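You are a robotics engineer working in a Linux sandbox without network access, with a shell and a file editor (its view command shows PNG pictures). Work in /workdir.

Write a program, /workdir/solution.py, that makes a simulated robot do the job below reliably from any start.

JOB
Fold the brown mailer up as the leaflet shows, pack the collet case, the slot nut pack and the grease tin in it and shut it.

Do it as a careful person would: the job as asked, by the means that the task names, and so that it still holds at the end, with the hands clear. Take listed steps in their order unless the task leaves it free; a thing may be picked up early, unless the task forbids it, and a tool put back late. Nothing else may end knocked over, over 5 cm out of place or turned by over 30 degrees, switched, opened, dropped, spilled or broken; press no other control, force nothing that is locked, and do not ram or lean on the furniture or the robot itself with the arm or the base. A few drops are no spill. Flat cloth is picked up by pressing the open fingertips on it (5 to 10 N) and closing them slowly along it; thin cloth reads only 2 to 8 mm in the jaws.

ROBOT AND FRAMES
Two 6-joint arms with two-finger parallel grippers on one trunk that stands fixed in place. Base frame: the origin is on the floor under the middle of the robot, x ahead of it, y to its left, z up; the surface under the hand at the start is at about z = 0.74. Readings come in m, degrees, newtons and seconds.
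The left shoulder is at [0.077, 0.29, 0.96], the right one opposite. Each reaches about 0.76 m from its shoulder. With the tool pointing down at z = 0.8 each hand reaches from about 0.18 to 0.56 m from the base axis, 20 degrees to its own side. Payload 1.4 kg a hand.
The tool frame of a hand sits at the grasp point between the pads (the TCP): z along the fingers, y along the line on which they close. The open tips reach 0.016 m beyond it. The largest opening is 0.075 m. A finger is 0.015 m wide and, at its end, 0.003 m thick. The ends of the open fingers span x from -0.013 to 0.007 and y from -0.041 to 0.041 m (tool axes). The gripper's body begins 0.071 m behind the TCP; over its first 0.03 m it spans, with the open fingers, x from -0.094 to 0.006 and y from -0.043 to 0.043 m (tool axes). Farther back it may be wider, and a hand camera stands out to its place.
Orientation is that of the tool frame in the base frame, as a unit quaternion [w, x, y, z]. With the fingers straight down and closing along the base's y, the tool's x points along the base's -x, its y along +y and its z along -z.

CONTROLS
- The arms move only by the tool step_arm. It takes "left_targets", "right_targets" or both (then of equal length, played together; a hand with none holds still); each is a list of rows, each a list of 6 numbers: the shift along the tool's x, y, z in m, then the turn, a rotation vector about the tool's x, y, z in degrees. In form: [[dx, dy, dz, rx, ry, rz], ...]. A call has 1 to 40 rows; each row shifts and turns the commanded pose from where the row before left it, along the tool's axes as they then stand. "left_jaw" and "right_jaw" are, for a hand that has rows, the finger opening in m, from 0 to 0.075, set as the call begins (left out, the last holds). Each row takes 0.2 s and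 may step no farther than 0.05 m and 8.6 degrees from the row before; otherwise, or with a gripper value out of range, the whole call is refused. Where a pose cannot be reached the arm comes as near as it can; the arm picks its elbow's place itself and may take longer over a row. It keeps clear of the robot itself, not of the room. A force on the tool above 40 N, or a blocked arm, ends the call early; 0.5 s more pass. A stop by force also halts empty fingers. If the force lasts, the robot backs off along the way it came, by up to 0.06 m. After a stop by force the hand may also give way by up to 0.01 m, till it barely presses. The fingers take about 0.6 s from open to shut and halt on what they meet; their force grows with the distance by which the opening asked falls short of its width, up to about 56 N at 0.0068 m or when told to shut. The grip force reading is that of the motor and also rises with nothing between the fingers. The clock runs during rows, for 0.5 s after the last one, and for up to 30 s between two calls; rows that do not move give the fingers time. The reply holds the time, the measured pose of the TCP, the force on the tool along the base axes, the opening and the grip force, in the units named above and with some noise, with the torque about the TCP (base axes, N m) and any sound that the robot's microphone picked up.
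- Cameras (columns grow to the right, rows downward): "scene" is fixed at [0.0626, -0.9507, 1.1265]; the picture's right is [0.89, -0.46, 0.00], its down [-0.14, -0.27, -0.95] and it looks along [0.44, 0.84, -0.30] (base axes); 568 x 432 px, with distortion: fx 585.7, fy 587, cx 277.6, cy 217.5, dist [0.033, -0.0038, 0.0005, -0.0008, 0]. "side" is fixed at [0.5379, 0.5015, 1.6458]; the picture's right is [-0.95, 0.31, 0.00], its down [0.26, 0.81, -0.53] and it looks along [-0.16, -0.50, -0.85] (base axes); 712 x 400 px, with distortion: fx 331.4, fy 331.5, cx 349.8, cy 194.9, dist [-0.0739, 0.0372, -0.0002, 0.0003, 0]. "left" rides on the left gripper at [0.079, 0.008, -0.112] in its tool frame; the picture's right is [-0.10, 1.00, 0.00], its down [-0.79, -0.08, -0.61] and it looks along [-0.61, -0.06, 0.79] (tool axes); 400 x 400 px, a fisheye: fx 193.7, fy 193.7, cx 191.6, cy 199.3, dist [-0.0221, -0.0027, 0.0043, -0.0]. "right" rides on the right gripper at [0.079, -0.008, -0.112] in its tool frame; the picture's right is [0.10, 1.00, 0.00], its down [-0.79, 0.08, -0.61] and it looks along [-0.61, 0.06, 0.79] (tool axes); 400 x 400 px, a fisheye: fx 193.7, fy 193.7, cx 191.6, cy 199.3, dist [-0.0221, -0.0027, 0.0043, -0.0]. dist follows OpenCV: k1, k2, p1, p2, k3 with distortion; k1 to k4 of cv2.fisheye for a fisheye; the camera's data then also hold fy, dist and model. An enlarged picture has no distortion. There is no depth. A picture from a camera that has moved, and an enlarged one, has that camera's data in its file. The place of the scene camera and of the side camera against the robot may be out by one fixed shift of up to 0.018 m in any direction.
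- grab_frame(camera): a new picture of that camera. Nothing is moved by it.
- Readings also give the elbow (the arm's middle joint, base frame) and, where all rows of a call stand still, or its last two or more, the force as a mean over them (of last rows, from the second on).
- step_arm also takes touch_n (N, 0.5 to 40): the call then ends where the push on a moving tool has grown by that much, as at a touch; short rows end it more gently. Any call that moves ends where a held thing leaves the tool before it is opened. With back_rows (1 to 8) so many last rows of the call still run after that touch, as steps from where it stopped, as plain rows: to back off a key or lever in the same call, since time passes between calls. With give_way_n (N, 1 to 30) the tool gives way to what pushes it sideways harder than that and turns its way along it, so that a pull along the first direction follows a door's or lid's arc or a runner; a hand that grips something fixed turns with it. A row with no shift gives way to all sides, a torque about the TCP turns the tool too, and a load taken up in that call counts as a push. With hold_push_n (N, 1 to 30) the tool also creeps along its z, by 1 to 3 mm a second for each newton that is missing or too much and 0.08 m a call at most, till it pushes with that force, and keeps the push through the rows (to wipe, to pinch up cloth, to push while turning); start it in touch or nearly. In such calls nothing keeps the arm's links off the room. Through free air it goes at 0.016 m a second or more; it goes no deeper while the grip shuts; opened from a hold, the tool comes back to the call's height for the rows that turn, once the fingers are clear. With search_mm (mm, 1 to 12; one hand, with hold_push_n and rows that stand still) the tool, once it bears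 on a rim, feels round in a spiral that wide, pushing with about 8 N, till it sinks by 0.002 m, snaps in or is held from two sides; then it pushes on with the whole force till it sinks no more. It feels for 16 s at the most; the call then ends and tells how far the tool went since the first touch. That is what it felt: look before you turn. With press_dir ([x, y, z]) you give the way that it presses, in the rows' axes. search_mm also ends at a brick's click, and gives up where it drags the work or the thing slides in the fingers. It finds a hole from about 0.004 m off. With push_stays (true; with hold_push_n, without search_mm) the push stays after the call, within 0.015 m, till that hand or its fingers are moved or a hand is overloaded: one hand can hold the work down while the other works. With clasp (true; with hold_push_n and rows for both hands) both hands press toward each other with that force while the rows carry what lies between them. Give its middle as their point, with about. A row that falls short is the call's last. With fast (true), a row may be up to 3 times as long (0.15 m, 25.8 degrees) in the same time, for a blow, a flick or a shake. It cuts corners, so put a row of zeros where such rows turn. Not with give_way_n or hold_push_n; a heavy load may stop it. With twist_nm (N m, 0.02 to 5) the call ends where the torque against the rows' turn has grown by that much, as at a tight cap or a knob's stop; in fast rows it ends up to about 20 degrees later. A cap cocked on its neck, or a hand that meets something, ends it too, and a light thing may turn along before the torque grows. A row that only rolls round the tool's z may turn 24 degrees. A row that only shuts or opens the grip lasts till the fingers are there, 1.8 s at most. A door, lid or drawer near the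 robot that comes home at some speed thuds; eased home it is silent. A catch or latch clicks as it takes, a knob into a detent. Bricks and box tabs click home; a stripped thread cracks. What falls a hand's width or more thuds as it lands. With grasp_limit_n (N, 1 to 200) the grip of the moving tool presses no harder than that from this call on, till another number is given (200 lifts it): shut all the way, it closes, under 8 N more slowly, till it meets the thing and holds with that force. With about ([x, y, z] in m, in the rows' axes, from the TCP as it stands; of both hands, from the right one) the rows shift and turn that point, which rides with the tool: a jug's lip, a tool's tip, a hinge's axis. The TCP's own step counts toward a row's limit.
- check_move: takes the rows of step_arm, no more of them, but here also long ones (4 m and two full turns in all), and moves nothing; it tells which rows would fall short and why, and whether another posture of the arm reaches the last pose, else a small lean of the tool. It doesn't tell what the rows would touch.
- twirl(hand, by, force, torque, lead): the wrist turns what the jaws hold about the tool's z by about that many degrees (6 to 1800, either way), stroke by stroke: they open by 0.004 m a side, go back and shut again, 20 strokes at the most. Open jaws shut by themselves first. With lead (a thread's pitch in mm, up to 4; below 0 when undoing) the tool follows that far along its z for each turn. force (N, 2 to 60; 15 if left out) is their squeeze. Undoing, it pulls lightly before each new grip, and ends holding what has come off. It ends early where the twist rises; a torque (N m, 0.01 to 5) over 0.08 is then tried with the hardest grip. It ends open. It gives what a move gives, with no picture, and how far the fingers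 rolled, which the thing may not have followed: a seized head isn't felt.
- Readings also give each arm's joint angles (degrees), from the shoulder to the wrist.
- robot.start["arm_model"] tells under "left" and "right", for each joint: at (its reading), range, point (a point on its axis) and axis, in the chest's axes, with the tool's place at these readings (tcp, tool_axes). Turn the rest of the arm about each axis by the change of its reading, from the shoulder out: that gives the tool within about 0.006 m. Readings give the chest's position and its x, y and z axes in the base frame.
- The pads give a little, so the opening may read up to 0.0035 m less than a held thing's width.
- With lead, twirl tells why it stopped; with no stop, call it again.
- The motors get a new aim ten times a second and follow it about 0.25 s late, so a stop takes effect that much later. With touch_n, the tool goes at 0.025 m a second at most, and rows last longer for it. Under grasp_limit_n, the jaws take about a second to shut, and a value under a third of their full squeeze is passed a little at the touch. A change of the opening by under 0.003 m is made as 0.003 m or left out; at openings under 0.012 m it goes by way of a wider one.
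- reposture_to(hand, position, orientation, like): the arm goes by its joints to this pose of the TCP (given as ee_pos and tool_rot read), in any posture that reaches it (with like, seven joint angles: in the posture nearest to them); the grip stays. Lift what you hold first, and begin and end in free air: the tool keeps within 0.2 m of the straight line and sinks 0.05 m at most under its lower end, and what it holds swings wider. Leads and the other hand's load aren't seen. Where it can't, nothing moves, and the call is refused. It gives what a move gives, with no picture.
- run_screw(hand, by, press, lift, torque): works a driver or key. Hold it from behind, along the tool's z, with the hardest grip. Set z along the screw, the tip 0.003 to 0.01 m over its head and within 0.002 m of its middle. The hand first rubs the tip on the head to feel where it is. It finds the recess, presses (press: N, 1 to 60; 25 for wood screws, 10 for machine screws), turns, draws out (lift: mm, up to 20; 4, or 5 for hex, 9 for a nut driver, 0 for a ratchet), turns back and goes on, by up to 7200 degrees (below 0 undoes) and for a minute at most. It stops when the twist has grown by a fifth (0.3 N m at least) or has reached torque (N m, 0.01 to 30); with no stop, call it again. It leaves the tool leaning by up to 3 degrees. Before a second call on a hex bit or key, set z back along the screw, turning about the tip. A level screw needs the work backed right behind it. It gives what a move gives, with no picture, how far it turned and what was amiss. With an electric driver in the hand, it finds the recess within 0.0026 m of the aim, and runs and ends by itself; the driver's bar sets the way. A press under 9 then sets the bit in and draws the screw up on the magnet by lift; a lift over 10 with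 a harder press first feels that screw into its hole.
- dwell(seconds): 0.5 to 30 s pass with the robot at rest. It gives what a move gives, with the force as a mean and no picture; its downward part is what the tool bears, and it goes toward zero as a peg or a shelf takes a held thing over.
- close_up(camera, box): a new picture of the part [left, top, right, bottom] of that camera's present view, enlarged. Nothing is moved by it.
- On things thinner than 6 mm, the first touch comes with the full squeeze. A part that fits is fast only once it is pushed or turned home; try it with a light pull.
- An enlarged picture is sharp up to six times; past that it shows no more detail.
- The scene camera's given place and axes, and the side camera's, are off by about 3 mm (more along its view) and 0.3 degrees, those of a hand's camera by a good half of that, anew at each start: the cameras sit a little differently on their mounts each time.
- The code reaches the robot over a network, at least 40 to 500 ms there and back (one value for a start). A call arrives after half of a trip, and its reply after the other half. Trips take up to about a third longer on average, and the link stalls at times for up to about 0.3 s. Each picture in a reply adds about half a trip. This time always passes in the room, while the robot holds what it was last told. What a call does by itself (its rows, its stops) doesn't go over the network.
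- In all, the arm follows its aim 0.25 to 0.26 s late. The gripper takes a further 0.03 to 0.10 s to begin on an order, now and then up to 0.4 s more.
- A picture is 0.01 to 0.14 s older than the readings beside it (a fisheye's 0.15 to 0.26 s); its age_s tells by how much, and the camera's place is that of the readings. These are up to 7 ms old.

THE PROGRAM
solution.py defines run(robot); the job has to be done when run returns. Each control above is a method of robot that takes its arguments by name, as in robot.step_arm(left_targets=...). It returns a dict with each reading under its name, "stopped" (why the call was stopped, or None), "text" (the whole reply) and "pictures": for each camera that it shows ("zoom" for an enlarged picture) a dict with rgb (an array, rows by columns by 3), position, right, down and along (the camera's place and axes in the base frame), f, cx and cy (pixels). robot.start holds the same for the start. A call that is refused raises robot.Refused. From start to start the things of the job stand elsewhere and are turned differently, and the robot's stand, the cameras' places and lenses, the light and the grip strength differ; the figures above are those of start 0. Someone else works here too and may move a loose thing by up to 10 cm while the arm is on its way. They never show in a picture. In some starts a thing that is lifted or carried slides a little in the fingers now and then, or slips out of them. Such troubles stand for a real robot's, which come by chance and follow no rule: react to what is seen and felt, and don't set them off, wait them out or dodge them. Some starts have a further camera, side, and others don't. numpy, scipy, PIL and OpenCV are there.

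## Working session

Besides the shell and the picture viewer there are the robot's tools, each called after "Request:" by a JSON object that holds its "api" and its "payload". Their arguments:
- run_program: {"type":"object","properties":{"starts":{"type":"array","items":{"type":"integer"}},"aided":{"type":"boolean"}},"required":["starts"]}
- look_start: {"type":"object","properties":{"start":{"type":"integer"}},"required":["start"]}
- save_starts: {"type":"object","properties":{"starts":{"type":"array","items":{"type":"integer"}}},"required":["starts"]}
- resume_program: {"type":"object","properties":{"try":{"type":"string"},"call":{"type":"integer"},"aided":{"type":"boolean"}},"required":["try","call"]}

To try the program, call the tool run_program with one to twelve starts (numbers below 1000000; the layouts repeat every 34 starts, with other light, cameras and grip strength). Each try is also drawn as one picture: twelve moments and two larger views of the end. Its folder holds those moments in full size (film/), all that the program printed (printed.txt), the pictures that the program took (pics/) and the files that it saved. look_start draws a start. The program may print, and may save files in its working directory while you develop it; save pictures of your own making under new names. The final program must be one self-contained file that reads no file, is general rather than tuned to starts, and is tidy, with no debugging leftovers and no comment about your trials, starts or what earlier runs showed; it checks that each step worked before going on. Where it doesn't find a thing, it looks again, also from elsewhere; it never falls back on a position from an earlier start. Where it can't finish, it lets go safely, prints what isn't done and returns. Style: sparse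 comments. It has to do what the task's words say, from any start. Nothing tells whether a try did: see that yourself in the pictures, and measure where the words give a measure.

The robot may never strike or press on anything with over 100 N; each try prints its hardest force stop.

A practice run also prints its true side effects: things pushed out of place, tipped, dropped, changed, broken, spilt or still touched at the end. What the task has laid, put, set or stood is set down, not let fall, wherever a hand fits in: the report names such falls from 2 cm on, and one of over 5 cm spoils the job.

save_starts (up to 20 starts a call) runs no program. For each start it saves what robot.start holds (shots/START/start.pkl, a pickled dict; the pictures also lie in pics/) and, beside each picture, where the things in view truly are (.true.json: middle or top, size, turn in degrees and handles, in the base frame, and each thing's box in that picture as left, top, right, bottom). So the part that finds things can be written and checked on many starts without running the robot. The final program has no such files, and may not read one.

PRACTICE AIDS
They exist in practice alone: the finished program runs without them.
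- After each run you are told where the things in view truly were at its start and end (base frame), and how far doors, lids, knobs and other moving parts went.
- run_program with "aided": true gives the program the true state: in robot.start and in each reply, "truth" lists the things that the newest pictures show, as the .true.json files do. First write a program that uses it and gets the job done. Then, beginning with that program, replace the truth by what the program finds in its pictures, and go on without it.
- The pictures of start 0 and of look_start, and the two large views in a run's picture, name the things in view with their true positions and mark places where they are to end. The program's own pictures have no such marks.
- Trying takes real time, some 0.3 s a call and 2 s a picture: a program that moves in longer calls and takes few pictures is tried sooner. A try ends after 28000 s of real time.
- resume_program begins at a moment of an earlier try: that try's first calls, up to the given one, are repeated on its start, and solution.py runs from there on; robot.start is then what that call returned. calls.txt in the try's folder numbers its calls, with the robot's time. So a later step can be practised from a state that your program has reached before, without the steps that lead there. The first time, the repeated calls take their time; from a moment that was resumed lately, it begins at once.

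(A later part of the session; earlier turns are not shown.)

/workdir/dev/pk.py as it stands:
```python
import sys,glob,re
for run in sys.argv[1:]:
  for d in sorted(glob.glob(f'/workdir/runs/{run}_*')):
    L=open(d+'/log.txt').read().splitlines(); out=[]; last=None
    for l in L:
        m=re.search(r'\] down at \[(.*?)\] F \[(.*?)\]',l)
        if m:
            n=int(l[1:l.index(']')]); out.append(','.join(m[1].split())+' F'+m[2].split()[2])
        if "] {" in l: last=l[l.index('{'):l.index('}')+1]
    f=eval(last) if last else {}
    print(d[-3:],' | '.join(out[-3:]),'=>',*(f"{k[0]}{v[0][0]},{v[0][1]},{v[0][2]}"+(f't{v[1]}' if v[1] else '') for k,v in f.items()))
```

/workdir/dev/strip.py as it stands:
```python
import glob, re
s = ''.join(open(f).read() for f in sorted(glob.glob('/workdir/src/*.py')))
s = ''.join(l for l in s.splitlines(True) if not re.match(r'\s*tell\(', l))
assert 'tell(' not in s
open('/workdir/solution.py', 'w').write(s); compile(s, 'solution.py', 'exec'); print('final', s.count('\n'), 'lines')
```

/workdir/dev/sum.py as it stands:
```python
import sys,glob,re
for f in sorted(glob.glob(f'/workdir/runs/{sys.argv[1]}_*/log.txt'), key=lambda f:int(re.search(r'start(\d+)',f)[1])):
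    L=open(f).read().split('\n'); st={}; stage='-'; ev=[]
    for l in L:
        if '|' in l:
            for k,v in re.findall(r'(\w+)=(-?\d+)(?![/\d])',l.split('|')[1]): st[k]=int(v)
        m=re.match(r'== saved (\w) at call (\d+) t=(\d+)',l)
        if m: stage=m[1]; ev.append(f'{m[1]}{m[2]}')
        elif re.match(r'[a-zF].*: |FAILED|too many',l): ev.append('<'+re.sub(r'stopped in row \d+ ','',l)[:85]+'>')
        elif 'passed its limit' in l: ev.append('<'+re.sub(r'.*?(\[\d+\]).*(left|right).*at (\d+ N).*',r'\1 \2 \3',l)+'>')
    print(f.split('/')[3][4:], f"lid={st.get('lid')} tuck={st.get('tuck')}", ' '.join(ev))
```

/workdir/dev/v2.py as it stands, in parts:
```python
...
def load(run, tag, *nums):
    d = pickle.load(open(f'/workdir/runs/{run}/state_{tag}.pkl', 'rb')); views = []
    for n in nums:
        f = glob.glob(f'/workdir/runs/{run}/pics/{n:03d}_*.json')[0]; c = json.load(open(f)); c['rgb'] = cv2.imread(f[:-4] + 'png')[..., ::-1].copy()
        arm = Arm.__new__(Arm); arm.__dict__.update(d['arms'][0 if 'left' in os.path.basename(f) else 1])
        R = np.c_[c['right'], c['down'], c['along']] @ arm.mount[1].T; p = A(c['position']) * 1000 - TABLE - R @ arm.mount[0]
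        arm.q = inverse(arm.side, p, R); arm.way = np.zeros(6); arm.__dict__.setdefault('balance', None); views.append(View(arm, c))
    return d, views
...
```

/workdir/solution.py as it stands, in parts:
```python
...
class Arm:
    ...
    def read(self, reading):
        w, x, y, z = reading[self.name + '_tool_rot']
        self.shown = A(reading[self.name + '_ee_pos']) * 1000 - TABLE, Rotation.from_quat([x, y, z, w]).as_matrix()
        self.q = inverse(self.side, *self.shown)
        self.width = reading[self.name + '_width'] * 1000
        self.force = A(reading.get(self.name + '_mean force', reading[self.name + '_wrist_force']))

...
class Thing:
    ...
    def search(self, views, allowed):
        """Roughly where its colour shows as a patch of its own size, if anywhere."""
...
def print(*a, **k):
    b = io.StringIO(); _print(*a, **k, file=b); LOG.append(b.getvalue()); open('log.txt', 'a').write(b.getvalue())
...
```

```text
truly, at the end (base frame, m): brown mailer middle [0.396, 0.04, 0.741], turned -89.0 degrees; collet case middle [0.392, -0.011, 0.753], turned 3.0 degrees; brown mailer inside top [0.4, 0.04, 0.743], turned -89.0 degrees; slot nut pack middle [0.393, 0.095, 0.754], turned -1.0 degrees; grease tin middle [0.386, 0.043, 0.752], turned 18.0 degrees; brown mailer left wall top middle [0.394, 0.13, 0.794], turned to 93.6 degrees (shut 90.0, open 0.0); brown mailer left front ear middle [0.363, 0.13, 0.767], turned to 89.5 degrees (shut 90.0, open 0.0); brown mailer left outer wall middle [0.394, 0.134, 0.768], turned to 89.5 degrees (shut 90.0, open 0.0); brown mailer left lid wing middle [0.394, 0.123, 0.773], turned to 88.7 degrees (shut 90.0, open 0.0); brown mailer left inner wall middle [0.394, 0.127, 0.768], turned to 85.6 degrees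 (shut 90.0, open 0.0); brown mailer left back ear middle [0.424, 0.131, 0.766], turned to 89.5 degrees (shut 90.0, open 0.0); brown mailer right wall top middle [0.398, -0.05, 0.794], turned to 93.8 degrees (shut 90.0, open 0.0); leaflet middle [0.595, -0.462, 0.873], turned -89.0 degrees; brown mailer right front ear middle [0.367, -0.051, 0.767], turned to 89.5 degrees (shut 90.0, open 0.0); brown mailer right outer wall middle [0.398, -0.053, 0.768], turned to 89.5 degrees (shut 90.0, open 0.0); brown mailer right inner wall middle [0.398, -0.046, 0.768], turned to 85.5 degrees (shut 90.0, open 0.0)
truly, parts that move: brown mailer left front ear turns from 90 (shut) to 0 (open) degrees: -0 at the start, -6.4 to 144.1 on the way, 89.5 at the end; brown mailer left wall top turns from 90 (shut) to 0 (open) degrees: 0 at the start, 0 to 98.7 on the way, 93.6 at the end; brown mailer left outer wall turns from 90 (shut) to 0 (open) degrees: -0 at the start, -1.2 to 90.7 on the way, 89.5 at the end; brown mailer left inner wall turns from 90 (shut) to 0 (open) degrees: 0 at the start, 0 to 105.8 on the way, 85.6 at the end; brown mailer front wall turns from 90 (shut) to 0 (open) degrees: 0 at the start, -0.1 to 139.8 on the way, 89.1 at the end; brown mailer left back ear turns from 90 (shut) to 0 (open) degrees: 0 at the start, -4 to 134.3 on the way, 89.5 at the end; brown mailer back wall turns from 90 (shut) to 0 (open) degrees: -0 at the start, -0 to 91.5 on the way, 91.4 at the end; brown mailer left lid wing turns from 90 (shut) to 0 (open) degrees: 0 at the start, -7.5 to 91.2 on the way, 88.7 at the end
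[796] off | 396,40 y-88.8 t0 tuck=88
[800] seen [396.2  34.9 -89.4] err [ 0.2 -5.1 -0.6] lid=91/83 topL=94/78 innerL=86/100 topR=94/79 innerR=86/100
== saved z at call 800 t=1178

start 494: the program ran to its end; ended at 1045 s after 834 calls; force stops 0; side effects: none; picture: runs/175_start494/film.png
truly, at the start (base frame, m): brown mailer middle [0.427, 0.1, 0.741], turned -114.0 degrees; collet case middle [0.368, -0.299, 0.75], turned 88.0 degrees; brown mailer inside top [0.431, 0.098, 0.743], turned -114.0 degrees; slot nut pack middle [0.328, -0.195, 0.751], turned -115.0 degrees; grease tin middle [0.41, 0.361, 0.749], turned 11.0 degrees; brown mailer front wall middle [0.354, 0.132, 0.741], turned to 0.0 degrees (shut 90.0, open 0.0); brown mailer right front ear middle [0.309, 0.028, 0.741], turned to -0.0 degrees (shut 90.0, open 0.0); brown mailer left front ear middle [0.401, 0.236, 0.741], turned to -0.0 degrees (shut 90.0, open 0.0); brown mailer right outer wall middle [0.378, -0.01, 0.741], turned to -0.0 degrees (shut 90.0, open 0.0); brown mailer right wall top middle [0.366, -0.037, 0.741], turned to 0.0 degrees (shut 90.0, open 0.0); brown mailer left outer wall middle [0.476, 0.209, 0.741], turned to -0.0 degrees (shut 90.0, open 0.0); brown mailer right inner wall middle [0.354, -0.064, 0.741], turned to 0.0 degrees (shut 90.0, open 0.0); brown mailer back wall middle [0.501, 0.067, 0.741], turned to -0.0 degrees (shut 90.0, open 0.0); brown mailer left wall top middle [0.488, 0.237, 0.741], turned to 0.0 degrees (shut 90.0, open 0.0); brown mailer right back ear middle [0.453, -0.036, 0.741], turned to 0.0 degrees (shut 90.0, open 0.0); brown mailer left inner wall middle [0.5, 0.263, 0.741], turned to 0.0 degrees (shut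 90.0, open 0.0)
truly, at the end (base frame, m): brown mailer middle [0.412, 0.035, 0.741], turned -90.0 degrees; collet case middle [0.408, -0.016, 0.753], turned 3.0 degrees; brown mailer inside top [0.416, 0.035, 0.743], turned -90.0 degrees; slot nut pack middle [0.404, 0.088, 0.754], turned 179.0 degrees; grease tin middle [0.405, 0.037, 0.752], turned 10.0 degrees; brown mailer left wall top middle [0.412, 0.125, 0.794], turned to 93.5 degrees (shut 90.0, open 0.0); brown mailer left front ear middle [0.381, 0.125, 0.767], turned to 89.5 degrees (shut 90.0, open 0.0); brown mailer left outer wall middle [0.412, 0.129, 0.768], turned to 89.5 degrees (shut 90.0, open 0.0); leaflet middle [0.588, -0.371, 0.873], turned -80.0 degrees; brown mailer left lid wing middle [0.412, 0.117, 0.773], turned to 88.7 degrees (shut 90.0, open 0.0); brown mailer left inner wall middle [0.412, 0.121, 0.768], turned to 85.7 degrees (shut 90.0, open 0.0); brown mailer left back ear middle [0.442, 0.125, 0.766], turned to 89.5 degrees (shut 90.0, open 0.0); brown mailer right wall top middle [0.412, -0.055, 0.794], turned to 93.2 degrees (shut 90.0, open 0.0); brown mailer right front ear middle [0.381, -0.055, 0.767], turned to 89.5 degrees (shut 90.0, open 0.0); brown mailer right outer wall middle [0.412, -0.058, 0.768], turned to 89.5 degrees (shut 90.0, open 0.0); brown mailer right inner wall middle [0.412, -0.051, 0.768], turned to 86.0 degrees (shut 90.0, open 0.0)
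truly, parts that move: brown mailer front wall turns from 90 (shut) to 0 (open) degrees: 0 at the start, 0 to 139.3 on the way, 89 at the end; brown mailer right front ear turns from 90 (shut) to 0 (open) degrees: -0 at the start, -9.6 to 143.3 on the way, 89.5 at the end; brown mailer left front ear turns from 90 (shut) to 0 (open) degrees: -0 at the start, -5.2 to 150.7 on the way, 89.5 at the end; brown mailer right outer wall turns from 90 (shut) to 0 (open) degrees: -0 at the start, -0.2 to 90.5 on the way, 89.5 at the end; brown mailer right wall top turns from 90 (shut) to 0 (open) degrees: 0 at the start, 0 to 95 on the way, 93.2 at the end; brown mailer left outer wall turns from 90 (shut) to 0 (open) degrees: -0 at the start, -3.4 to 90.5 on the way, 89.5 at the end; brown mailer right inner wall turns from 90 (shut) to 0 (open) degrees: 0 at the start, 0 to 109.6 on the way, 86 at the end; brown mailer back wall turns from 90 (shut) to 0 (open) degrees: -0 at the start, -0 to 91.5 on the way, 91.4 at the end
[820] off | 412,35 y-90.0 t0 
[826] seen [401.7  32.7 -90.4] err [-10.3  -2.3  -0.4] lid=91/83 topL=94/81 innerL=86/99 topR=93/81 innerR=86/99
== saved z at call 826 t=1038

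start 495: the program ran to its end; ended at 1070 s after 738 calls; force stops 1, the hardest at 40 N; side effects: none; picture: runs/175_start495/film.png
truly, at the start (base frame, m): brown mailer middle [0.385, -0.059, 0.741], turned -74.0 degrees; collet case middle [0.352, -0.327, 0.75], turned -138.0 degrees; brown mailer inside top [0.389, -0.058, 0.743], turned -74.0 degrees; slot nut pack middle [0.366, -0.431, 0.751], turned -112.0 degrees; grease tin middle [0.261, 0.166, 0.749], turned 12.0 degrees; brown mailer left front ear middle [0.278, 0.029, 0.741], turned to -0.0 degrees (shut 90.0, open 0.0); brown mailer right inner wall middle [0.434, -0.231, 0.741], turned to 0.0 degrees (shut 90.0, open 0.0); brown mailer right front ear middle [0.34, -0.189, 0.741], turned to -0.0 degrees (shut 90.0, open 0.0); brown mailer right wall top middle [0.426, -0.203, 0.741], turned to 0.0 degrees (shut 90.0, open 0.0); brown mailer left outer wall middle [0.353, 0.057, 0.741], turned to -0.0 degrees (shut 90.0, open 0.0); brown mailer left wall top middle [0.345, 0.085, 0.741], turned to 0.0 degrees (shut 90.0, open 0.0); brown mailer left inner wall middle [0.337, 0.114, 0.741], turned to 0.0 degrees (shut 90.0, open 0.0); brown mailer right outer wall middle [0.418, -0.174, 0.741], turned to -0.0 degrees (shut 90.0, open 0.0); brown mailer front wall middle [0.308, -0.081, 0.741], turned to 0.0 degrees (shut 90.0, open 0.0); brown mailer left back ear middle [0.431, 0.072, 0.741], turned to 0.0 degrees (shut 90.0, open 0.0); brown mailer right back ear middle [0.493, -0.146, 0.741], turned to 0.0 degrees (shut 90.0, open 0.0)
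truly, at the end (base frame, m): brown mailer middle [0.398, 0.029, 0.741], turned -87.0 degrees; collet case middle [0.398, -0.024, 0.753], turned -179.0 degrees; brown mailer inside top [0.402, 0.029, 0.743], turned -87.0 degrees; slot nut pack middle [0.388, 0.081, 0.754], turned 3.0 degrees; grease tin middle [0.388, 0.03, 0.752], turned 93.0 degrees; brown mailer left wall top middle [0.393, 0.119, 0.794], turned to 93.6 degrees (shut 90.0, open 0.0); brown mailer left front ear middle [0.362, 0.117, 0.767], turned to 89.5 degrees (shut 90.0, open 0.0); brown mailer left outer wall middle [0.393, 0.122, 0.768], turned to 89.5 degrees (shut 90.0, open 0.0); brown mailer left lid wing middle [0.394, 0.111, 0.773], turned to 88.7 degrees (shut 90.0, open 0.0); brown mailer left inner wall middle [0.393, 0.115, 0.768], turned to 85.6 degrees (shut 90.0, open 0.0); brown mailer left back ear middle [0.423, 0.12, 0.766], turned to 89.5 degrees (shut 90.0, open 0.0); brown mailer right wall top middle [0.404, -0.061, 0.794], turned to 93.6 degrees (shut 90.0, open 0.0); brown mailer right front ear middle [0.373, -0.063, 0.767], turned to 89.5 degrees (shut 90.0, open 0.0); brown mailer right outer wall middle [0.404, -0.065, 0.768], turned to 89.5 degrees (shut 90.0, open 0.0); brown mailer right inner wall middle [0.403, -0.058, 0.768], turned to 85.6 degrees (shut 90.0, open 0.0); brown mailer right lid wing middle [0.403, -0.054, 0.773], turned to 88.7 degrees (shut 90.0, open 0.0)
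truly, parts that move: brown mailer left front ear turns from 90 (shut) to 0 (open) degrees: -0 at the start, -5.9 to 142.4 on the way, 89.5 at the end; brown mailer right inner wall turns from 90 (shut) to 0 (open) degrees: 0 at the start, -0.3 to 109.7 on the way, 85.6 at the end; brown mailer right front ear turns from 90 (shut) to 0 (open) degrees: -0 at the start, -10 to 142.2 on the way, 89.5 at the end; brown mailer right wall top turns from 90 (shut) to 0 (open) degrees: 0 at the start, -0.4 to 95 on the way, 93.6 at the end; brown mailer left outer wall turns from 90 (shut) to 0 (open) degrees: -0 at the start, -1.7 to 90.7 on the way, 89.5 at the end; brown mailer left wall top turns from 90 (shut) to 0 (open) degrees: 0 at the start, -0.3 to 98.8 on the way, 93.6 at the end; brown mailer left inner wall turns from 90 (shut) to 0 (open) degrees: 0 at the start, -0.2 to 101.2 on the way, 85.6 at the end; brown mailer right outer wall turns from 90 (shut) to 0 (open) degrees: -0 at the start, -0 to 90.5 on the way, 89.5 at the end
[726] off | 398,29 y-86.9 t0 
[730] seen [394.6  29.1 -86.6] err [-3.4  0.1  0.1] lid=91/83 topL=94/80 innerL=86/99 topR=94/81 innerR=86/99
== saved z at call 730 t=1060

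start 496: the program ran to its end; ended at 1051 s after 838 calls; force stops 0; side effects: none; picture: runs/175_start496/film.png
truly, at the start (base frame, m): brown mailer middle [0.394, -0.172, 0.741], turned -45.0 degrees; collet case middle [0.29, -0.43, 0.75], turned 151.0 degrees; brown mailer inside top [0.397, -0.169, 0.743], turned -45.0 degrees; slot nut pack middle [0.32, -0.34, 0.751], turned 151.0 degrees; grease tin middle [0.322, 0.186, 0.749], turned 108.0 degrees; brown mailer left inner wall middle [0.268, -0.045, 0.741], turned to 0.0 degrees (shut 90.0, open 0.0); brown mailer left wall top middle [0.288, -0.066, 0.741], turned to 0.0 degrees (shut 90.0, open 0.0); brown mailer left outer wall middle [0.309, -0.087, 0.741], turned to -0.0 degrees (shut 90.0, open 0.0); brown mailer left back ear middle [0.37, -0.036, 0.741], turned to 0.0 degrees (shut 90.0, open 0.0); brown mailer left front ear middle [0.258, -0.147, 0.741], turned to -0.0 degrees (shut 90.0, open 0.0); brown mailer left lid wing middle [0.436, 0.013, 0.741], turned to 0.0 degrees (shut 90.0, open 0.0); brown mailer front wall middle [0.337, -0.229, 0.741], turned to 0.0 degrees (shut 90.0, open 0.0); brown mailer back wall middle [0.451, -0.115, 0.741], turned to -0.0 degrees (shut 90.0, open 0.0); brown mailer right front ear middle [0.418, -0.308, 0.741], turned to -0.0 degrees (shut 90.0, open 0.0); brown mailer lid middle [0.507, -0.06, 0.741], turned to -0.0 degrees (shut 90.0, open 0.0); brown mailer right outer wall middle [0.478, -0.257, 0.741], turned to -0.0 degrees (shut 90.0, open 0.0)
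truly, at the end (base frame, m): brown mailer middle [0.404, 0.036, 0.741], turned -86.0 degrees; collet case middle [0.401, -0.017, 0.753], turned -176.0 degrees; brown mailer inside top [0.408, 0.036, 0.743], turned -86.0 degrees; slot nut pack middle [0.393, 0.09, 0.754], turned -180.0 degrees; brown mailer left wall top middle [0.397, 0.126, 0.794], turned to 93.5 degrees (shut 90.0, open 0.0); brown mailer left front ear middle [0.367, 0.123, 0.767], turned to 89.5 degrees (shut 90.0, open 0.0); brown mailer left outer wall middle [0.397, 0.129, 0.768], turned to 89.5 degrees (shut 90.0, open 0.0); brown mailer left lid wing middle [0.398, 0.118, 0.773], turned to 88.7 degrees (shut 90.0, open 0.0); brown mailer left inner wall middle [0.398, 0.122, 0.768], turned to 85.8 degrees (shut 90.0, open 0.0); brown mailer left back ear middle [0.427, 0.128, 0.766], turned to 89.5 degrees (shut 90.0, open 0.0); brown mailer right wall top middle [0.41, -0.054, 0.794], turned to 93.5 degrees (shut 90.0, open 0.0); brown mailer right front ear middle [0.379, -0.056, 0.767], turned to 89.5 degrees (shut 90.0, open 0.0); brown mailer right outer wall middle [0.41, -0.058, 0.768], turned to 89.5 degrees (shut 90.0, open 0.0); brown mailer lid middle [0.404, 0.036, 0.792], turned to 91.1 degrees (shut 90.0, open 0.0); brown mailer right inner wall middle [0.41, -0.051, 0.768], turned to 85.7 degrees (shut 90.0, open 0.0); brown mailer right lid wing middle [0.409, -0.047, 0.773], turned to 88.7 degrees (shut 90.0, open 0.0)
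truly, parts that move: brown mailer left inner wall turns from 90 (shut) to 0 (open) degrees: 0 at the start, -0.3 to 111.6 on the way, 85.8 at the end; brown mailer left wall top turns from 90 (shut) to 0 (open) degrees: 0 at the start, -0.4 to 98.7 on the way, 93.5 at the end; brown mailer left outer wall turns from 90 (shut) to 0 (open) degrees: -0 at the start, -3.7 to 90.5 on the way, 89.5 at the end; brown mailer left back ear turns from 90 (shut) to 0 (open) degrees: 0 at the start, -3.9 to 132 on the way, 89.5 at the end; brown mailer left front ear turns from 90 (shut) to 0 (open) degrees: -0 at the start, -4.7 to 143.8 on the way, 89.5 at the end; brown mailer left lid wing turns from 90 (shut) to 0 (open) degrees: 0 at the start, -7 to 90.2 on the way, 88.7 at the end; brown mailer front wall turns from 90 (shut) to 0 (open) degrees: 0 at the start, 0 to 139.5 on the way, 89 at the end; brown mailer back wall turns from 90 (shut) to 0 (open) degrees: -0 at the start, -0 to 91.5 on the way, 91.4 at the end
[826] off | 404,36 y-85.7 t0 
[830] seen [397.   35.  -86.6] err [-7.  -1.  -0.5] lid=91/83 topL=94/79 innerL=86/100 topR=94/78 innerR=86/100
== saved z at call 830 t=1043

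start 497: the program ran to its end; ended at 1032 s after 810 calls; force stops 0; side effects: none; picture: runs/175_start497/film.png
truly, at the start (base frame, m): brown mailer middle [0.497, 0.041, 0.741], turned -106.0 degrees; collet case middle [0.365, -0.292, 0.75], turned -133.0 degrees; brown mailer inside top [0.501, 0.04, 0.743], turned -106.0 degrees; slot nut pack middle [0.443, -0.323, 0.751], turned 101.0 degrees; grease tin middle [0.566, 0.313, 0.749], turned -154.0 degrees; brown mailer right front ear middle [0.389, -0.046, 0.741], turned to -0.0 degrees (shut 90.0, open 0.0); brown mailer right inner wall middle [0.447, -0.131, 0.741], turned to 0.0 degrees (shut 90.0, open 0.0); brown mailer right wall top middle [0.455, -0.103, 0.741], turned to 0.0 degrees (shut 90.0, open 0.0); brown mailer right outer wall middle [0.464, -0.074, 0.741], turned to -0.0 degrees (shut 90.0, open 0.0); brown mailer right back ear middle [0.542, -0.09, 0.741], turned to 0.0 degrees (shut 90.0, open 0.0); brown mailer front wall middle [0.42, 0.064, 0.741], turned to 0.0 degrees (shut 90.0, open 0.0); brown mailer left front ear middle [0.452, 0.172, 0.741], turned to -0.0 degrees (shut 90.0, open 0.0); brown mailer back wall middle [0.574, 0.019, 0.741], turned to -0.0 degrees (shut 90.0, open 0.0); brown mailer right lid wing middle [0.623, -0.1, 0.741], turned to 0.0 degrees (shut 90.0, open 0.0); brown mailer left inner wall middle [0.546, 0.214, 0.741], turned to 0.0 degrees (shut 90.0, open 0.0); brown mailer left wall top middle [0.538, 0.185, 0.741], turned to 0.0 degrees (shut 90.0, open 0.0)
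truly, at the end (base frame, m): brown mailer middle [0.399, 0.028, 0.741], turned -90.0 degrees; collet case middle [0.397, -0.026, 0.753], turned -179.0 degrees; brown mailer inside top [0.403, 0.028, 0.743], turned -90.0 degrees; slot nut pack middle [0.394, 0.081, 0.754], turned 179.0 degrees; grease tin middle [0.391, 0.027, 0.752], turned -152.0 degrees; brown mailer left wall top middle [0.399, 0.118, 0.794], turned to 93.6 degrees (shut 90.0, open 0.0); brown mailer left front ear middle [0.368, 0.118, 0.767], turned to 89.5 degrees (shut 90.0, open 0.0); brown mailer left outer wall middle [0.399, 0.121, 0.768], turned to 89.5 degrees (shut 90.0, open 0.0); brown mailer left lid wing middle [0.399, 0.11, 0.773], turned to 88.7 degrees (shut 90.0, open 0.0); brown mailer left inner wall middle [0.399, 0.114, 0.768], turned to 85.6 degrees (shut 90.0, open 0.0); brown mailer left back ear middle [0.428, 0.118, 0.766], turned to 89.5 degrees (shut 90.0, open 0.0); brown mailer right wall top middle [0.399, -0.063, 0.794], turned to 93.5 degrees (shut 90.0, open 0.0); brown mailer right front ear middle [0.368, -0.063, 0.767], turned to 89.5 degrees (shut 90.0, open 0.0); brown mailer right outer wall middle [0.399, -0.066, 0.768], turned to 89.5 degrees (shut 90.0, open 0.0); brown mailer right inner wall middle [0.399, -0.059, 0.768], turned to 85.8 degrees (shut 90.0, open 0.0); brown mailer right lid wing middle [0.399, -0.055, 0.773], turned to 88.7 degrees (shut 90.0, open 0.0)
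truly, parts that move: brown mailer right front ear turns from 90 (shut) to 0 (open) degrees: -0 at the start, -9.8 to 142.9 on the way, 89.5 at the end; brown mailer right inner wall turns from 90 (shut) to 0 (open) degrees: 0 at the start, -0.3 to 109.8 on the way, 85.8 at the end; brown mailer right wall top turns from 90 (shut) to 0 (open) degrees: 0 at the start, -0.4 to 95 on the way, 93.5 at the end; brown mailer right outer wall turns from 90 (shut) to 0 (open) degrees: -0 at the start, -0.1 to 91.5 on the way, 89.5 at the end; brown mailer right back ear turns from 90 (shut) to 0 (open) degrees: 0 at the start, -1.2 to 136.3 on the way, 89.5 at the end; brown mailer front wall turns from 90 (shut) to 0 (open) degrees: 0 at the start, 0 to 139.4 on the way, 89.1 at the end; brown mailer left front ear turns from 90 (shut) to 0 (open) degrees: -0 at the start, -5.6 to 140.4 on the way, 89.5 at the end; brown mailer back wall turns from 90 (shut) to 0 (open) degrees: -0 at the start, -0.1 to 91.5 on the way, 91.4 at the end
[798] off | 399,28 y-90.0 t0 
[802] seen [393.2  34.2 -88.5] err [-5.8  6.2  1.5] lid=91/83 topL=94/79 innerL=86/100 topR=94/80 innerR=86/99
== saved z at call 802 t=1024

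start 498: the program ran to its end; ended at 1053 s after 968 calls; force stops 0; side effects: none; picture: runs/175_start498/film.png
truly, at the start (base frame, m): brown mailer middle [0.352, 0.064, 0.741], turned -93.0 degrees; collet case middle [0.297, -0.332, 0.75], turned 36.0 degrees; brown mailer inside top [0.356, 0.064, 0.743], turned -93.0 degrees; slot nut pack middle [0.28, -0.158, 0.751], turned -6.0 degrees; grease tin middle [0.47, 0.343, 0.749], turned 100.0 degrees; brown mailer right inner wall middle [0.344, -0.115, 0.741], turned to 0.0 degrees (shut 90.0, open 0.0); brown mailer right wall top middle [0.345, -0.085, 0.741], turned to 0.0 degrees (shut 90.0, open 0.0); brown mailer front wall middle [0.272, 0.068, 0.741], turned to 0.0 degrees (shut 90.0, open 0.0); brown mailer left front ear middle [0.278, 0.181, 0.741], turned to -0.0 degrees (shut 90.0, open 0.0); brown mailer right outer wall middle [0.347, -0.056, 0.741], turned to -0.0 degrees (shut 90.0, open 0.0); brown mailer left outer wall middle [0.357, 0.184, 0.741], turned to -0.0 degrees (shut 90.0, open 0.0); brown mailer right front ear middle [0.268, -0.046, 0.741], turned to -0.0 degrees (shut 90.0, open 0.0); brown mailer left wall top middle [0.359, 0.214, 0.741], turned to 0.0 degrees (shut 90.0, open 0.0); brown mailer left inner wall middle [0.36, 0.243, 0.741], turned to 0.0 degrees (shut 90.0, open 0.0); brown mailer back wall middle [0.432, 0.061, 0.741], turned to -0.0 degrees (shut 90.0, open 0.0); brown mailer left back ear middle [0.436, 0.174, 0.741], turned to 0.0 degrees (shut 90.0, open 0.0)
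truly, at the end (base frame, m): brown mailer middle [0.405, 0.026, 0.741], turned -89.0 degrees; collet case middle [0.405, -0.029, 0.753], turned 2.0 degrees; brown mailer inside top [0.409, 0.026, 0.743], turned -89.0 degrees; slot nut pack middle [0.403, 0.079, 0.754], turned 0.0 degrees; grease tin middle [0.396, 0.027, 0.752], turned 100.0 degrees; leaflet middle [0.52, -0.313, 0.873], turned -111.0 degrees; brown mailer left wall top middle [0.404, 0.116, 0.794], turned to 93.6 degrees (shut 90.0, open 0.0); brown mailer left front ear middle [0.373, 0.116, 0.767], turned to 89.5 degrees (shut 90.0, open 0.0); brown mailer left outer wall middle [0.404, 0.12, 0.768], turned to 89.5 degrees (shut 90.0, open 0.0); brown mailer left lid wing middle [0.404, 0.109, 0.773], turned to 88.7 degrees (shut 90.0, open 0.0); brown mailer left inner wall middle [0.404, 0.113, 0.768], turned to 85.6 degrees (shut 90.0, open 0.0); brown mailer left back ear middle [0.434, 0.117, 0.766], turned to 89.5 degrees (shut 90.0, open 0.0); brown mailer right wall top middle [0.406, -0.064, 0.794], turned to 93.3 degrees (shut 90.0, open 0.0); brown mailer right front ear middle [0.375, -0.064, 0.767], turned to 89.5 degrees (shut 90.0, open 0.0); brown mailer right outer wall middle [0.406, -0.067, 0.768], turned to 89.5 degrees (shut 90.0, open 0.0); brown mailer right inner wall middle [0.406, -0.06, 0.768], turned to 86.0 degrees (shut 90.0, open 0.0)
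truly, parts that move: brown mailer right inner wall turns from 90 (shut) to 0 (open) degrees: 0 at the start, -0.2 to 117.6 on the way, 86 at the end; brown mailer right wall top turns from 90 (shut) to 0 (open) degrees: 0 at the start, -0.3 to 94.9 on the way, 93.3 at the end; brown mailer front wall turns from 90 (shut) to 0 (open) degrees: 0 at the start, 0 to 139.2 on the way, 89.1 at the end; brown mailer left front ear turns from 90 (shut) to 0 (open) degrees: -0 at the start, -5.5 to 144.8 on the way, 89.5 at the end; brown mailer right outer wall turns from 90 (shut) to 0 (open) degrees: -0 at the start, -0.2 to 90.5 on the way, 89.5 at the end; brown mailer left outer wall turns from 90 (shut) to 0 (open) degrees: -0 at the start, -3.6 to 90.7 on the way, 89.5 at the end; brown mailer right front ear turns from 90 (shut) to 0 (open) degrees: -0 at the start, -9.5 to 143.4 on the way, 89.5 at the end; brown mailer left wall top turns from 90 (shut) to 0 (open) degrees: 0 at the start, -0.2 to 98.6 on the way, 93.6 at the end
[956] off | 405,26 y-89.4 t0 
[960] seen [401.7  32.8 -88.9] err [-3.3  6.8  0.5] lid=91/83 topL=94/79 innerL=86/100 topR=93/78 innerR=86/100
== saved z at call 960 t=1047

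start 499: the program ran to its end; ended at 949 s after 872 calls; force stops 0; side effects: none; picture: runs/175_start499/film.png
truly, at the start (base frame, m): brown mailer middle [0.562, 0.044, 0.741], turned 112.0 degrees; collet case middle [0.43, -0.187, 0.75], turned 170.0 degrees; brown mailer inside top [0.558, 0.043, 0.743], turned 112.0 degrees; slot nut pack middle [0.442, -0.283, 0.751], turned 119.0 degrees; grease tin middle [0.354, 0.423, 0.749], turned 92.0 degrees; brown mailer right lid wing middle [0.375, 0.078, 0.741], turned to 0.0 degrees (shut 90.0, open 0.0); brown mailer right back ear middle [0.446, 0.12, 0.741], turned to 0.0 degrees (shut 90.0, open 0.0); brown mailer tuck flap middle [0.344, -0.044, 0.741], turned to -0.0 degrees (shut 90.0, open 0.0); brown mailer lid middle [0.414, -0.015, 0.741], turned to -0.0 degrees (shut 90.0, open 0.0); brown mailer right inner wall middle [0.495, 0.21, 0.741], turned to 0.0 degrees (shut 90.0, open 0.0); brown mailer right wall top middle [0.506, 0.183, 0.741], turned to 0.0 degrees (shut 90.0, open 0.0); brown mailer right outer wall middle [0.517, 0.156, 0.741], turned to -0.0 degrees (shut 90.0, open 0.0); brown mailer back wall middle [0.487, 0.014, 0.741], turned to -0.0 degrees (shut 90.0, open 0.0); brown mailer left lid wing middle [0.451, -0.11, 0.741], turned to 0.0 degrees (shut 90.0, open 0.0); brown mailer right front ear middle [0.593, 0.179, 0.741], turned to -0.0 degrees (shut 90.0, open 0.0); brown mailer left back ear middle [0.531, -0.09, 0.741], turned to 0.0 degrees (shut 90.0, open 0.0)
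truly, at the end (base frame, m): brown mailer middle [0.395, 0.027, 0.741], turned -88.0 degrees; collet case middle [0.395, -0.024, 0.753], turned -177.0 degrees; slot nut pack middle [0.389, 0.08, 0.754], turned -178.0 degrees; grease tin middle [0.385, 0.029, 0.752], turned 95.0 degrees; brown mailer left wall top middle [0.392, 0.118, 0.794], turned to 93.6 degrees (shut 90.0, open 0.0); brown mailer left front ear middle [0.361, 0.116, 0.767], turned to 89.5 degrees (shut 90.0, open 0.0); brown mailer left outer wall middle [0.392, 0.121, 0.768], turned to 89.5 degrees (shut 90.0, open 0.0); brown mailer left lid wing middle [0.393, 0.11, 0.773], turned to 88.7 degrees (shut 90.0, open 0.0); brown mailer left inner wall middle [0.392, 0.114, 0.768], turned to 85.7 degrees (shut 90.0, open 0.0); brown mailer left back ear middle [0.422, 0.119, 0.766], turned to 89.5 degrees (shut 90.0, open 0.0); brown mailer right wall top middle [0.399, -0.063, 0.794], turned to 93.5 degrees (shut 90.0, open 0.0); brown mailer right outer wall middle [0.399, -0.066, 0.768], turned to 89.5 degrees (shut 90.0, open 0.0); brown mailer right inner wall middle [0.399, -0.059, 0.768], turned to 85.7 degrees (shut 90.0, open 0.0); brown mailer right lid wing middle [0.399, -0.055, 0.773], turned to 88.7 degrees (shut 90.0, open 0.0); brown mailer lid middle [0.396, 0.027, 0.792], turned to 91.1 degrees (shut 90.0, open 0.0); leaflet middle [0.632, -0.4, 0.873], turned -94.0 degrees
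truly, parts that move: brown mailer right lid wing turns from 90 (shut) to 0 (open) degrees: 0 at the start, 0 to 89.4 on the way, 88.7 at the end; brown mailer right back ear turns from 90 (shut) to 0 (open) degrees: 0 at the start, -0.9 to 133 on the way, 89.5 at the end; brown mailer tuck flap turns from 90 (shut) to 0 (open) degrees: -0 at the start, -0 to 132.9 on the way, 88.4 at the end; brown mailer lid turns from 90 (shut) to 0 (open) degrees: -0 at the start, -1.5 to 91.1 on the way, 91.1 at the end; brown mailer right inner wall turns from 90 (shut) to 0 (open) degrees: 0 at the start, 0 to 110.4 on the way, 85.7 at the end; brown mailer right wall top turns from 90 (shut) to 0 (open) degrees: 0 at the start, 0 to 94.9 on the way, 93.5 at the end; brown mailer right outer wall turns from 90 (shut) to 0 (open) degrees: -0 at the start, -0.2 to 90.5 on the way, 89.5 at the end; brown mailer back wall turns from 90 (shut) to 0 (open) degrees: -0 at the start, -0 to 91.5 on the way, 91.4 at the end
[860] off | 395,27 y-88.2 t0 
[864] seen [390.6  32.6 -87.1] err [-4.4  5.6  0.8] lid=91/83 topL=94/80 innerL=86/99 topR=94/79 innerR=86/100
== saved z at call 864 t=942
```

```bash
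cd /workdir; python3 dev/sum.py 175 | cut -c1-330; python3 dev/pk.py 175; grep -h "again " runs/175_*/log.txt | sed 's/ |.*//' | awk '{print $NF}' | sort -n | uniq -c | tr -s ' \n' ' '
```

```text
start488 lid=91 tuck=88 s64 a125 f172 b231 e313 w533 p657 z753
start489 lid=91 tuck=88 s61 <bringing the mailer into place: a finger slips off the edge> a199 f248 b315 e438 w674 <carrying the grease tin: (left hand): the held thing left the tool; the commanded pos> p829 z925
start490 lid=91 tuck=88 s67 a153 f202 b261 e343 w567 p699 z791
start491 lid=91 tuck=88 s58 a155 f202 b263 e343 w589 p719 z811
start492 lid=91 tuck=88 s67 a192 f239 b300 e382 w650 p776 z864
start493 lid=91 tuck=88 s61 a99 f148 b211 e330 w578 p706 z800
start494 lid=91 tuck=89 s64 a146 f199 b266 e368 w612 p738 z826
start495 lid=91 tuck=89 s64 a86 <[125] right 40 N> <raising the front wall: (right hand): the force on the tool passed its limit at 40 N > f143 b204 e284 w512 p644 z730
start496 lid=91 tuck=88 s64 a125 f172 b235 e315 w563 p736 z830
start497 lid=91 tuck=88 s67 a91 f144 <raising the back wall: the finger slips off the edge> b243 e325 w555 <picking up the collet case: (right hand): the held thing left the tool; the commanded> p712 z802
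start498 lid=91 tuck=88 s61 a145 f198 b265 e365 w677 <picking up the collet case: a pose is out of reach> p870 z960
start499 lid=91 tuck=88 s67 <bringing the mailer into place: a finger slips off the edge> a214 f261 b324 e404 w642 p770 z864
488 -50,-5,5 F-4 | 57,-6,6 F-6 | 0,-12,5 F-7 => c54,0,13 s-54,-4,14 g0,-11,12
489 -51,-7,1 F-4 | 52,-9,1 F-3 | -3,-16,-1 F-3 => c51,-3,13 s-59,-9,14 g-5,-7,12
490 -52,-4,6 F-4 | 54,-7,5 F-4 | 0,-15,4 F-7 => c52,-1,13 s-54,-4,14 g-1,-11,12
491 -51,-4,4 F-4 | 54,-7,4 F-7 | -5,-16,-1 F-4 => c50,0,13 s-58,-3,14 g-5,-14,12
492 -51,-4,6 F-7 | 54,-6,6 F-6 | -1,-13,3 F-8 => c53,2,13 s-53,-7,14 g-1,-9,12
493 -53,-6,2 F-5 | 51,-8,0 F-4 | -2,-13,4 F-6 => c51,-4,13 s-55,-1,14 g-3,-9,12
494 -51,-5,4 F-3 | 54,-8,4 F-5 | -2,-15,-1 F-5 => c51,-2,13 s-53,-7,14 g-2,-6,12
495 -51,-7,2 F-4 | 54,-7,3 F-8 | -1,-15,2 F-7 => c52,-2,13 s-52,-5,14 g-1,-9,12
496 -50,-6,4 F-3 | 52,-8,2 F-4 | -2,-14,1 F-6 => c52,-5,13 s-55,-6,14 g-2,-11,12
497 -50,-3,6 F-6 | 55,-4,7 F-6 | 0,-12,3 F-6 => c54,0,13 s-53,-5,14 g1,-7,12
498 -50,-4,5 F-3 | 54,-7,3 F-3 | -1,-13,3 F-6 => c55,-2,13 s-52,0,14 g-1,-9,12
499 -51,-6,3 F-4 | 53,-7,5 F-5 | -1,-14,3 F-6 => c52,-2,13 s-53,-3,14 g-1,-9,12
 3 0.00 7 0.01 10 0.02 11 0.03 8 0.04 6 0.05 7 0.06 3 0.07 1 0.08 
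```

```bash
cd /workdir; python3 dev/strip.py; rm -rf tmp/src_175; cp -r src tmp/src_175; cp solution.py tmp/final_175.py; awk 'length>130' solution.py | wc -l; python3 - <<'E'
import ast,re,collections,json,glob
s=open('solution.py').read(); t=ast.parse(s)
use=collections.Counter(n.id for n in ast.walk(t) if isinstance(n,ast.Name) and isinstance(n.ctx,ast.Load))+collections.Counter(n.attr for n in ast.walk(t) if isinstance(n,ast.Attribute) and isinstance(n.ctx,ast.Load))
defs=[n.name for n in ast.walk(t) if isinstance(n,(ast.FunctionDef,ast.ClassDef))]+[n.id for n in ast.walk(t) if isinstance(n,ast.Name) and isinstance(n.ctx,ast.Store)]+[n.attr for n in ast.walk(t) if isinstance(n,ast.Attribute) and isinstance(n.ctx,ast.Store)]+[a.asname or a.name for n in ast.walk(t) if isinstance(n,(ast.Import,ast.ImportFrom)) for a in n.names]
print('unused', sorted({d for d in defs if not use[d]}))
for f in ast.walk(t):
    if isinstance(f,ast.FunctionDef):
        L={n.id for n in ast.walk(f) if isinstance(n,ast.Name) and isinstance(n.ctx,ast.Load)}
        S={n.id for n in ast.walk(f) if isinstance(n,ast.Name) and isinstance(n.ctx,ast.Store)}|{a.arg for a in f.args.args}
        if S-L-{'_','self'}: print(f.name,S-L-{'_','self'})
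print([l.strip()[:100] for l in s.splitlines() if re.search(r'\b(open\(|truth|pickle|trial|tries|start \d|runs?\b|TODO|debug|imwrite|sleep)',l)])
for st in (532,528):
    for f in glob.glob(f'shots/{st}/**/*.true.json',recursive=True):
        d=json.load(open(f)); x=[e for e in (d if isinstance(d,list) else d.get('things',[])) if e.get('name')=='leaflet']
        if x: print(st,{k:x[0][k] for k in x[0] if k in('centre','middle','yaw','turn')}); break
E
grep -c "print(" solution.py; grep -n "#" solution.py | cut -c1-150
```

```text
final 2043 lines
0
unused ['_', '__init__', 'run']
['for tries_left in (2, 1, 0):', 'if min(sum(view.arm is arm for view in good) for arm in self.arms) > 3 and (self.views[-2] in good o', 'def attempt(self, what, step, expected, done, tries=3, needed=True):', 'for _ in range(tries):', 'tries = (self.pick_up(thing, DIPS, 40, by_ends, least) for least in (3, -10) for by_ends in (False, ', 'held = next(filter(None, tries), None)', 'def run(robot):']
8
25:# ---------------------------------------------------------------- geometry
69:# ---------------------------------------------------------------- arm kinematics
159:# ---------------------------------------------------------------- the mailer
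160:# Its frame: u along the length, v toward the lid, z up. L is the end with u < 0.
190:# name: parent, point on the crease, way from the crease to the free edge, outline
208:# ---------------------------------------------------------------- the arms
303:        # The robot refuses to send its camera within 37 mm of the mounting plate; a small deficit is made up ahead.
463:# ---------------------------------------------------------------- seeing
498:        # The green mat sets the white balance. In a camera's first picture it is the greenest large area.
542:# Corners, the thumb notch and the tabs give no clean edge.
625:    # A crease that was worked may have stayed as it was, or lie anywhere short of its aim.
818:# ---------------------------------------------------------------- the job: where things are, and looking at them
819:# Poses near the mailer are written for the left hand in the mailer's frame and mirrored for the right.
880:        # The robot keeps its gripper's body well off the plate; its wrist may pass over it.
966:            # The last look of the left hand agrees only if the mailer has lain still all along.
1035:# ---------------------------------------------------------------- making room and bringing the mailer round
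1039:# Places on the flat mailer's edge that a fingertip can push, with the edge's outward direction.
1043:# Where the fingers come low while folding.
1400:# ---------------------------------------------------------------- folding
1401:# Card springs back, so walls and ears are bent to their stop at 140 degrees and held there for a while.
1402:# Front wall, its ear, skew of the fingers, push, downward push.
1405:# Back wall, lid, its wing, skew of the fingers, push, downward push.
1409:# Outer wall, wall top, inner wall, tilt and dip of the hand, jaw, push, reach along the inner wall, inward pull.
1837:# ---------------------------------------------------------------- packing
1900:# ---------------------------------------------------------------- shutting
1901:# Tuck flap, push on it, draw along it.
1903:# Lid, tuck flap, push on the flap, push on the lid.
1968:        # Tipping the lid draws the box back a little.
```

```bash
cd /workdir; python3 - <<'E'
import glob,pickle,re,json
for st in (532,566,528):
    for f in glob.glob(f'shots/{st}/**/*true.json',recursive=True):
        s=open(f).read(); m=re.search(r'"leaflet".{0,200}',re.sub(r'\s+',' ',s))
        if m: print(st,m[0][:170]); break
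E
```

```text
(no output)
```

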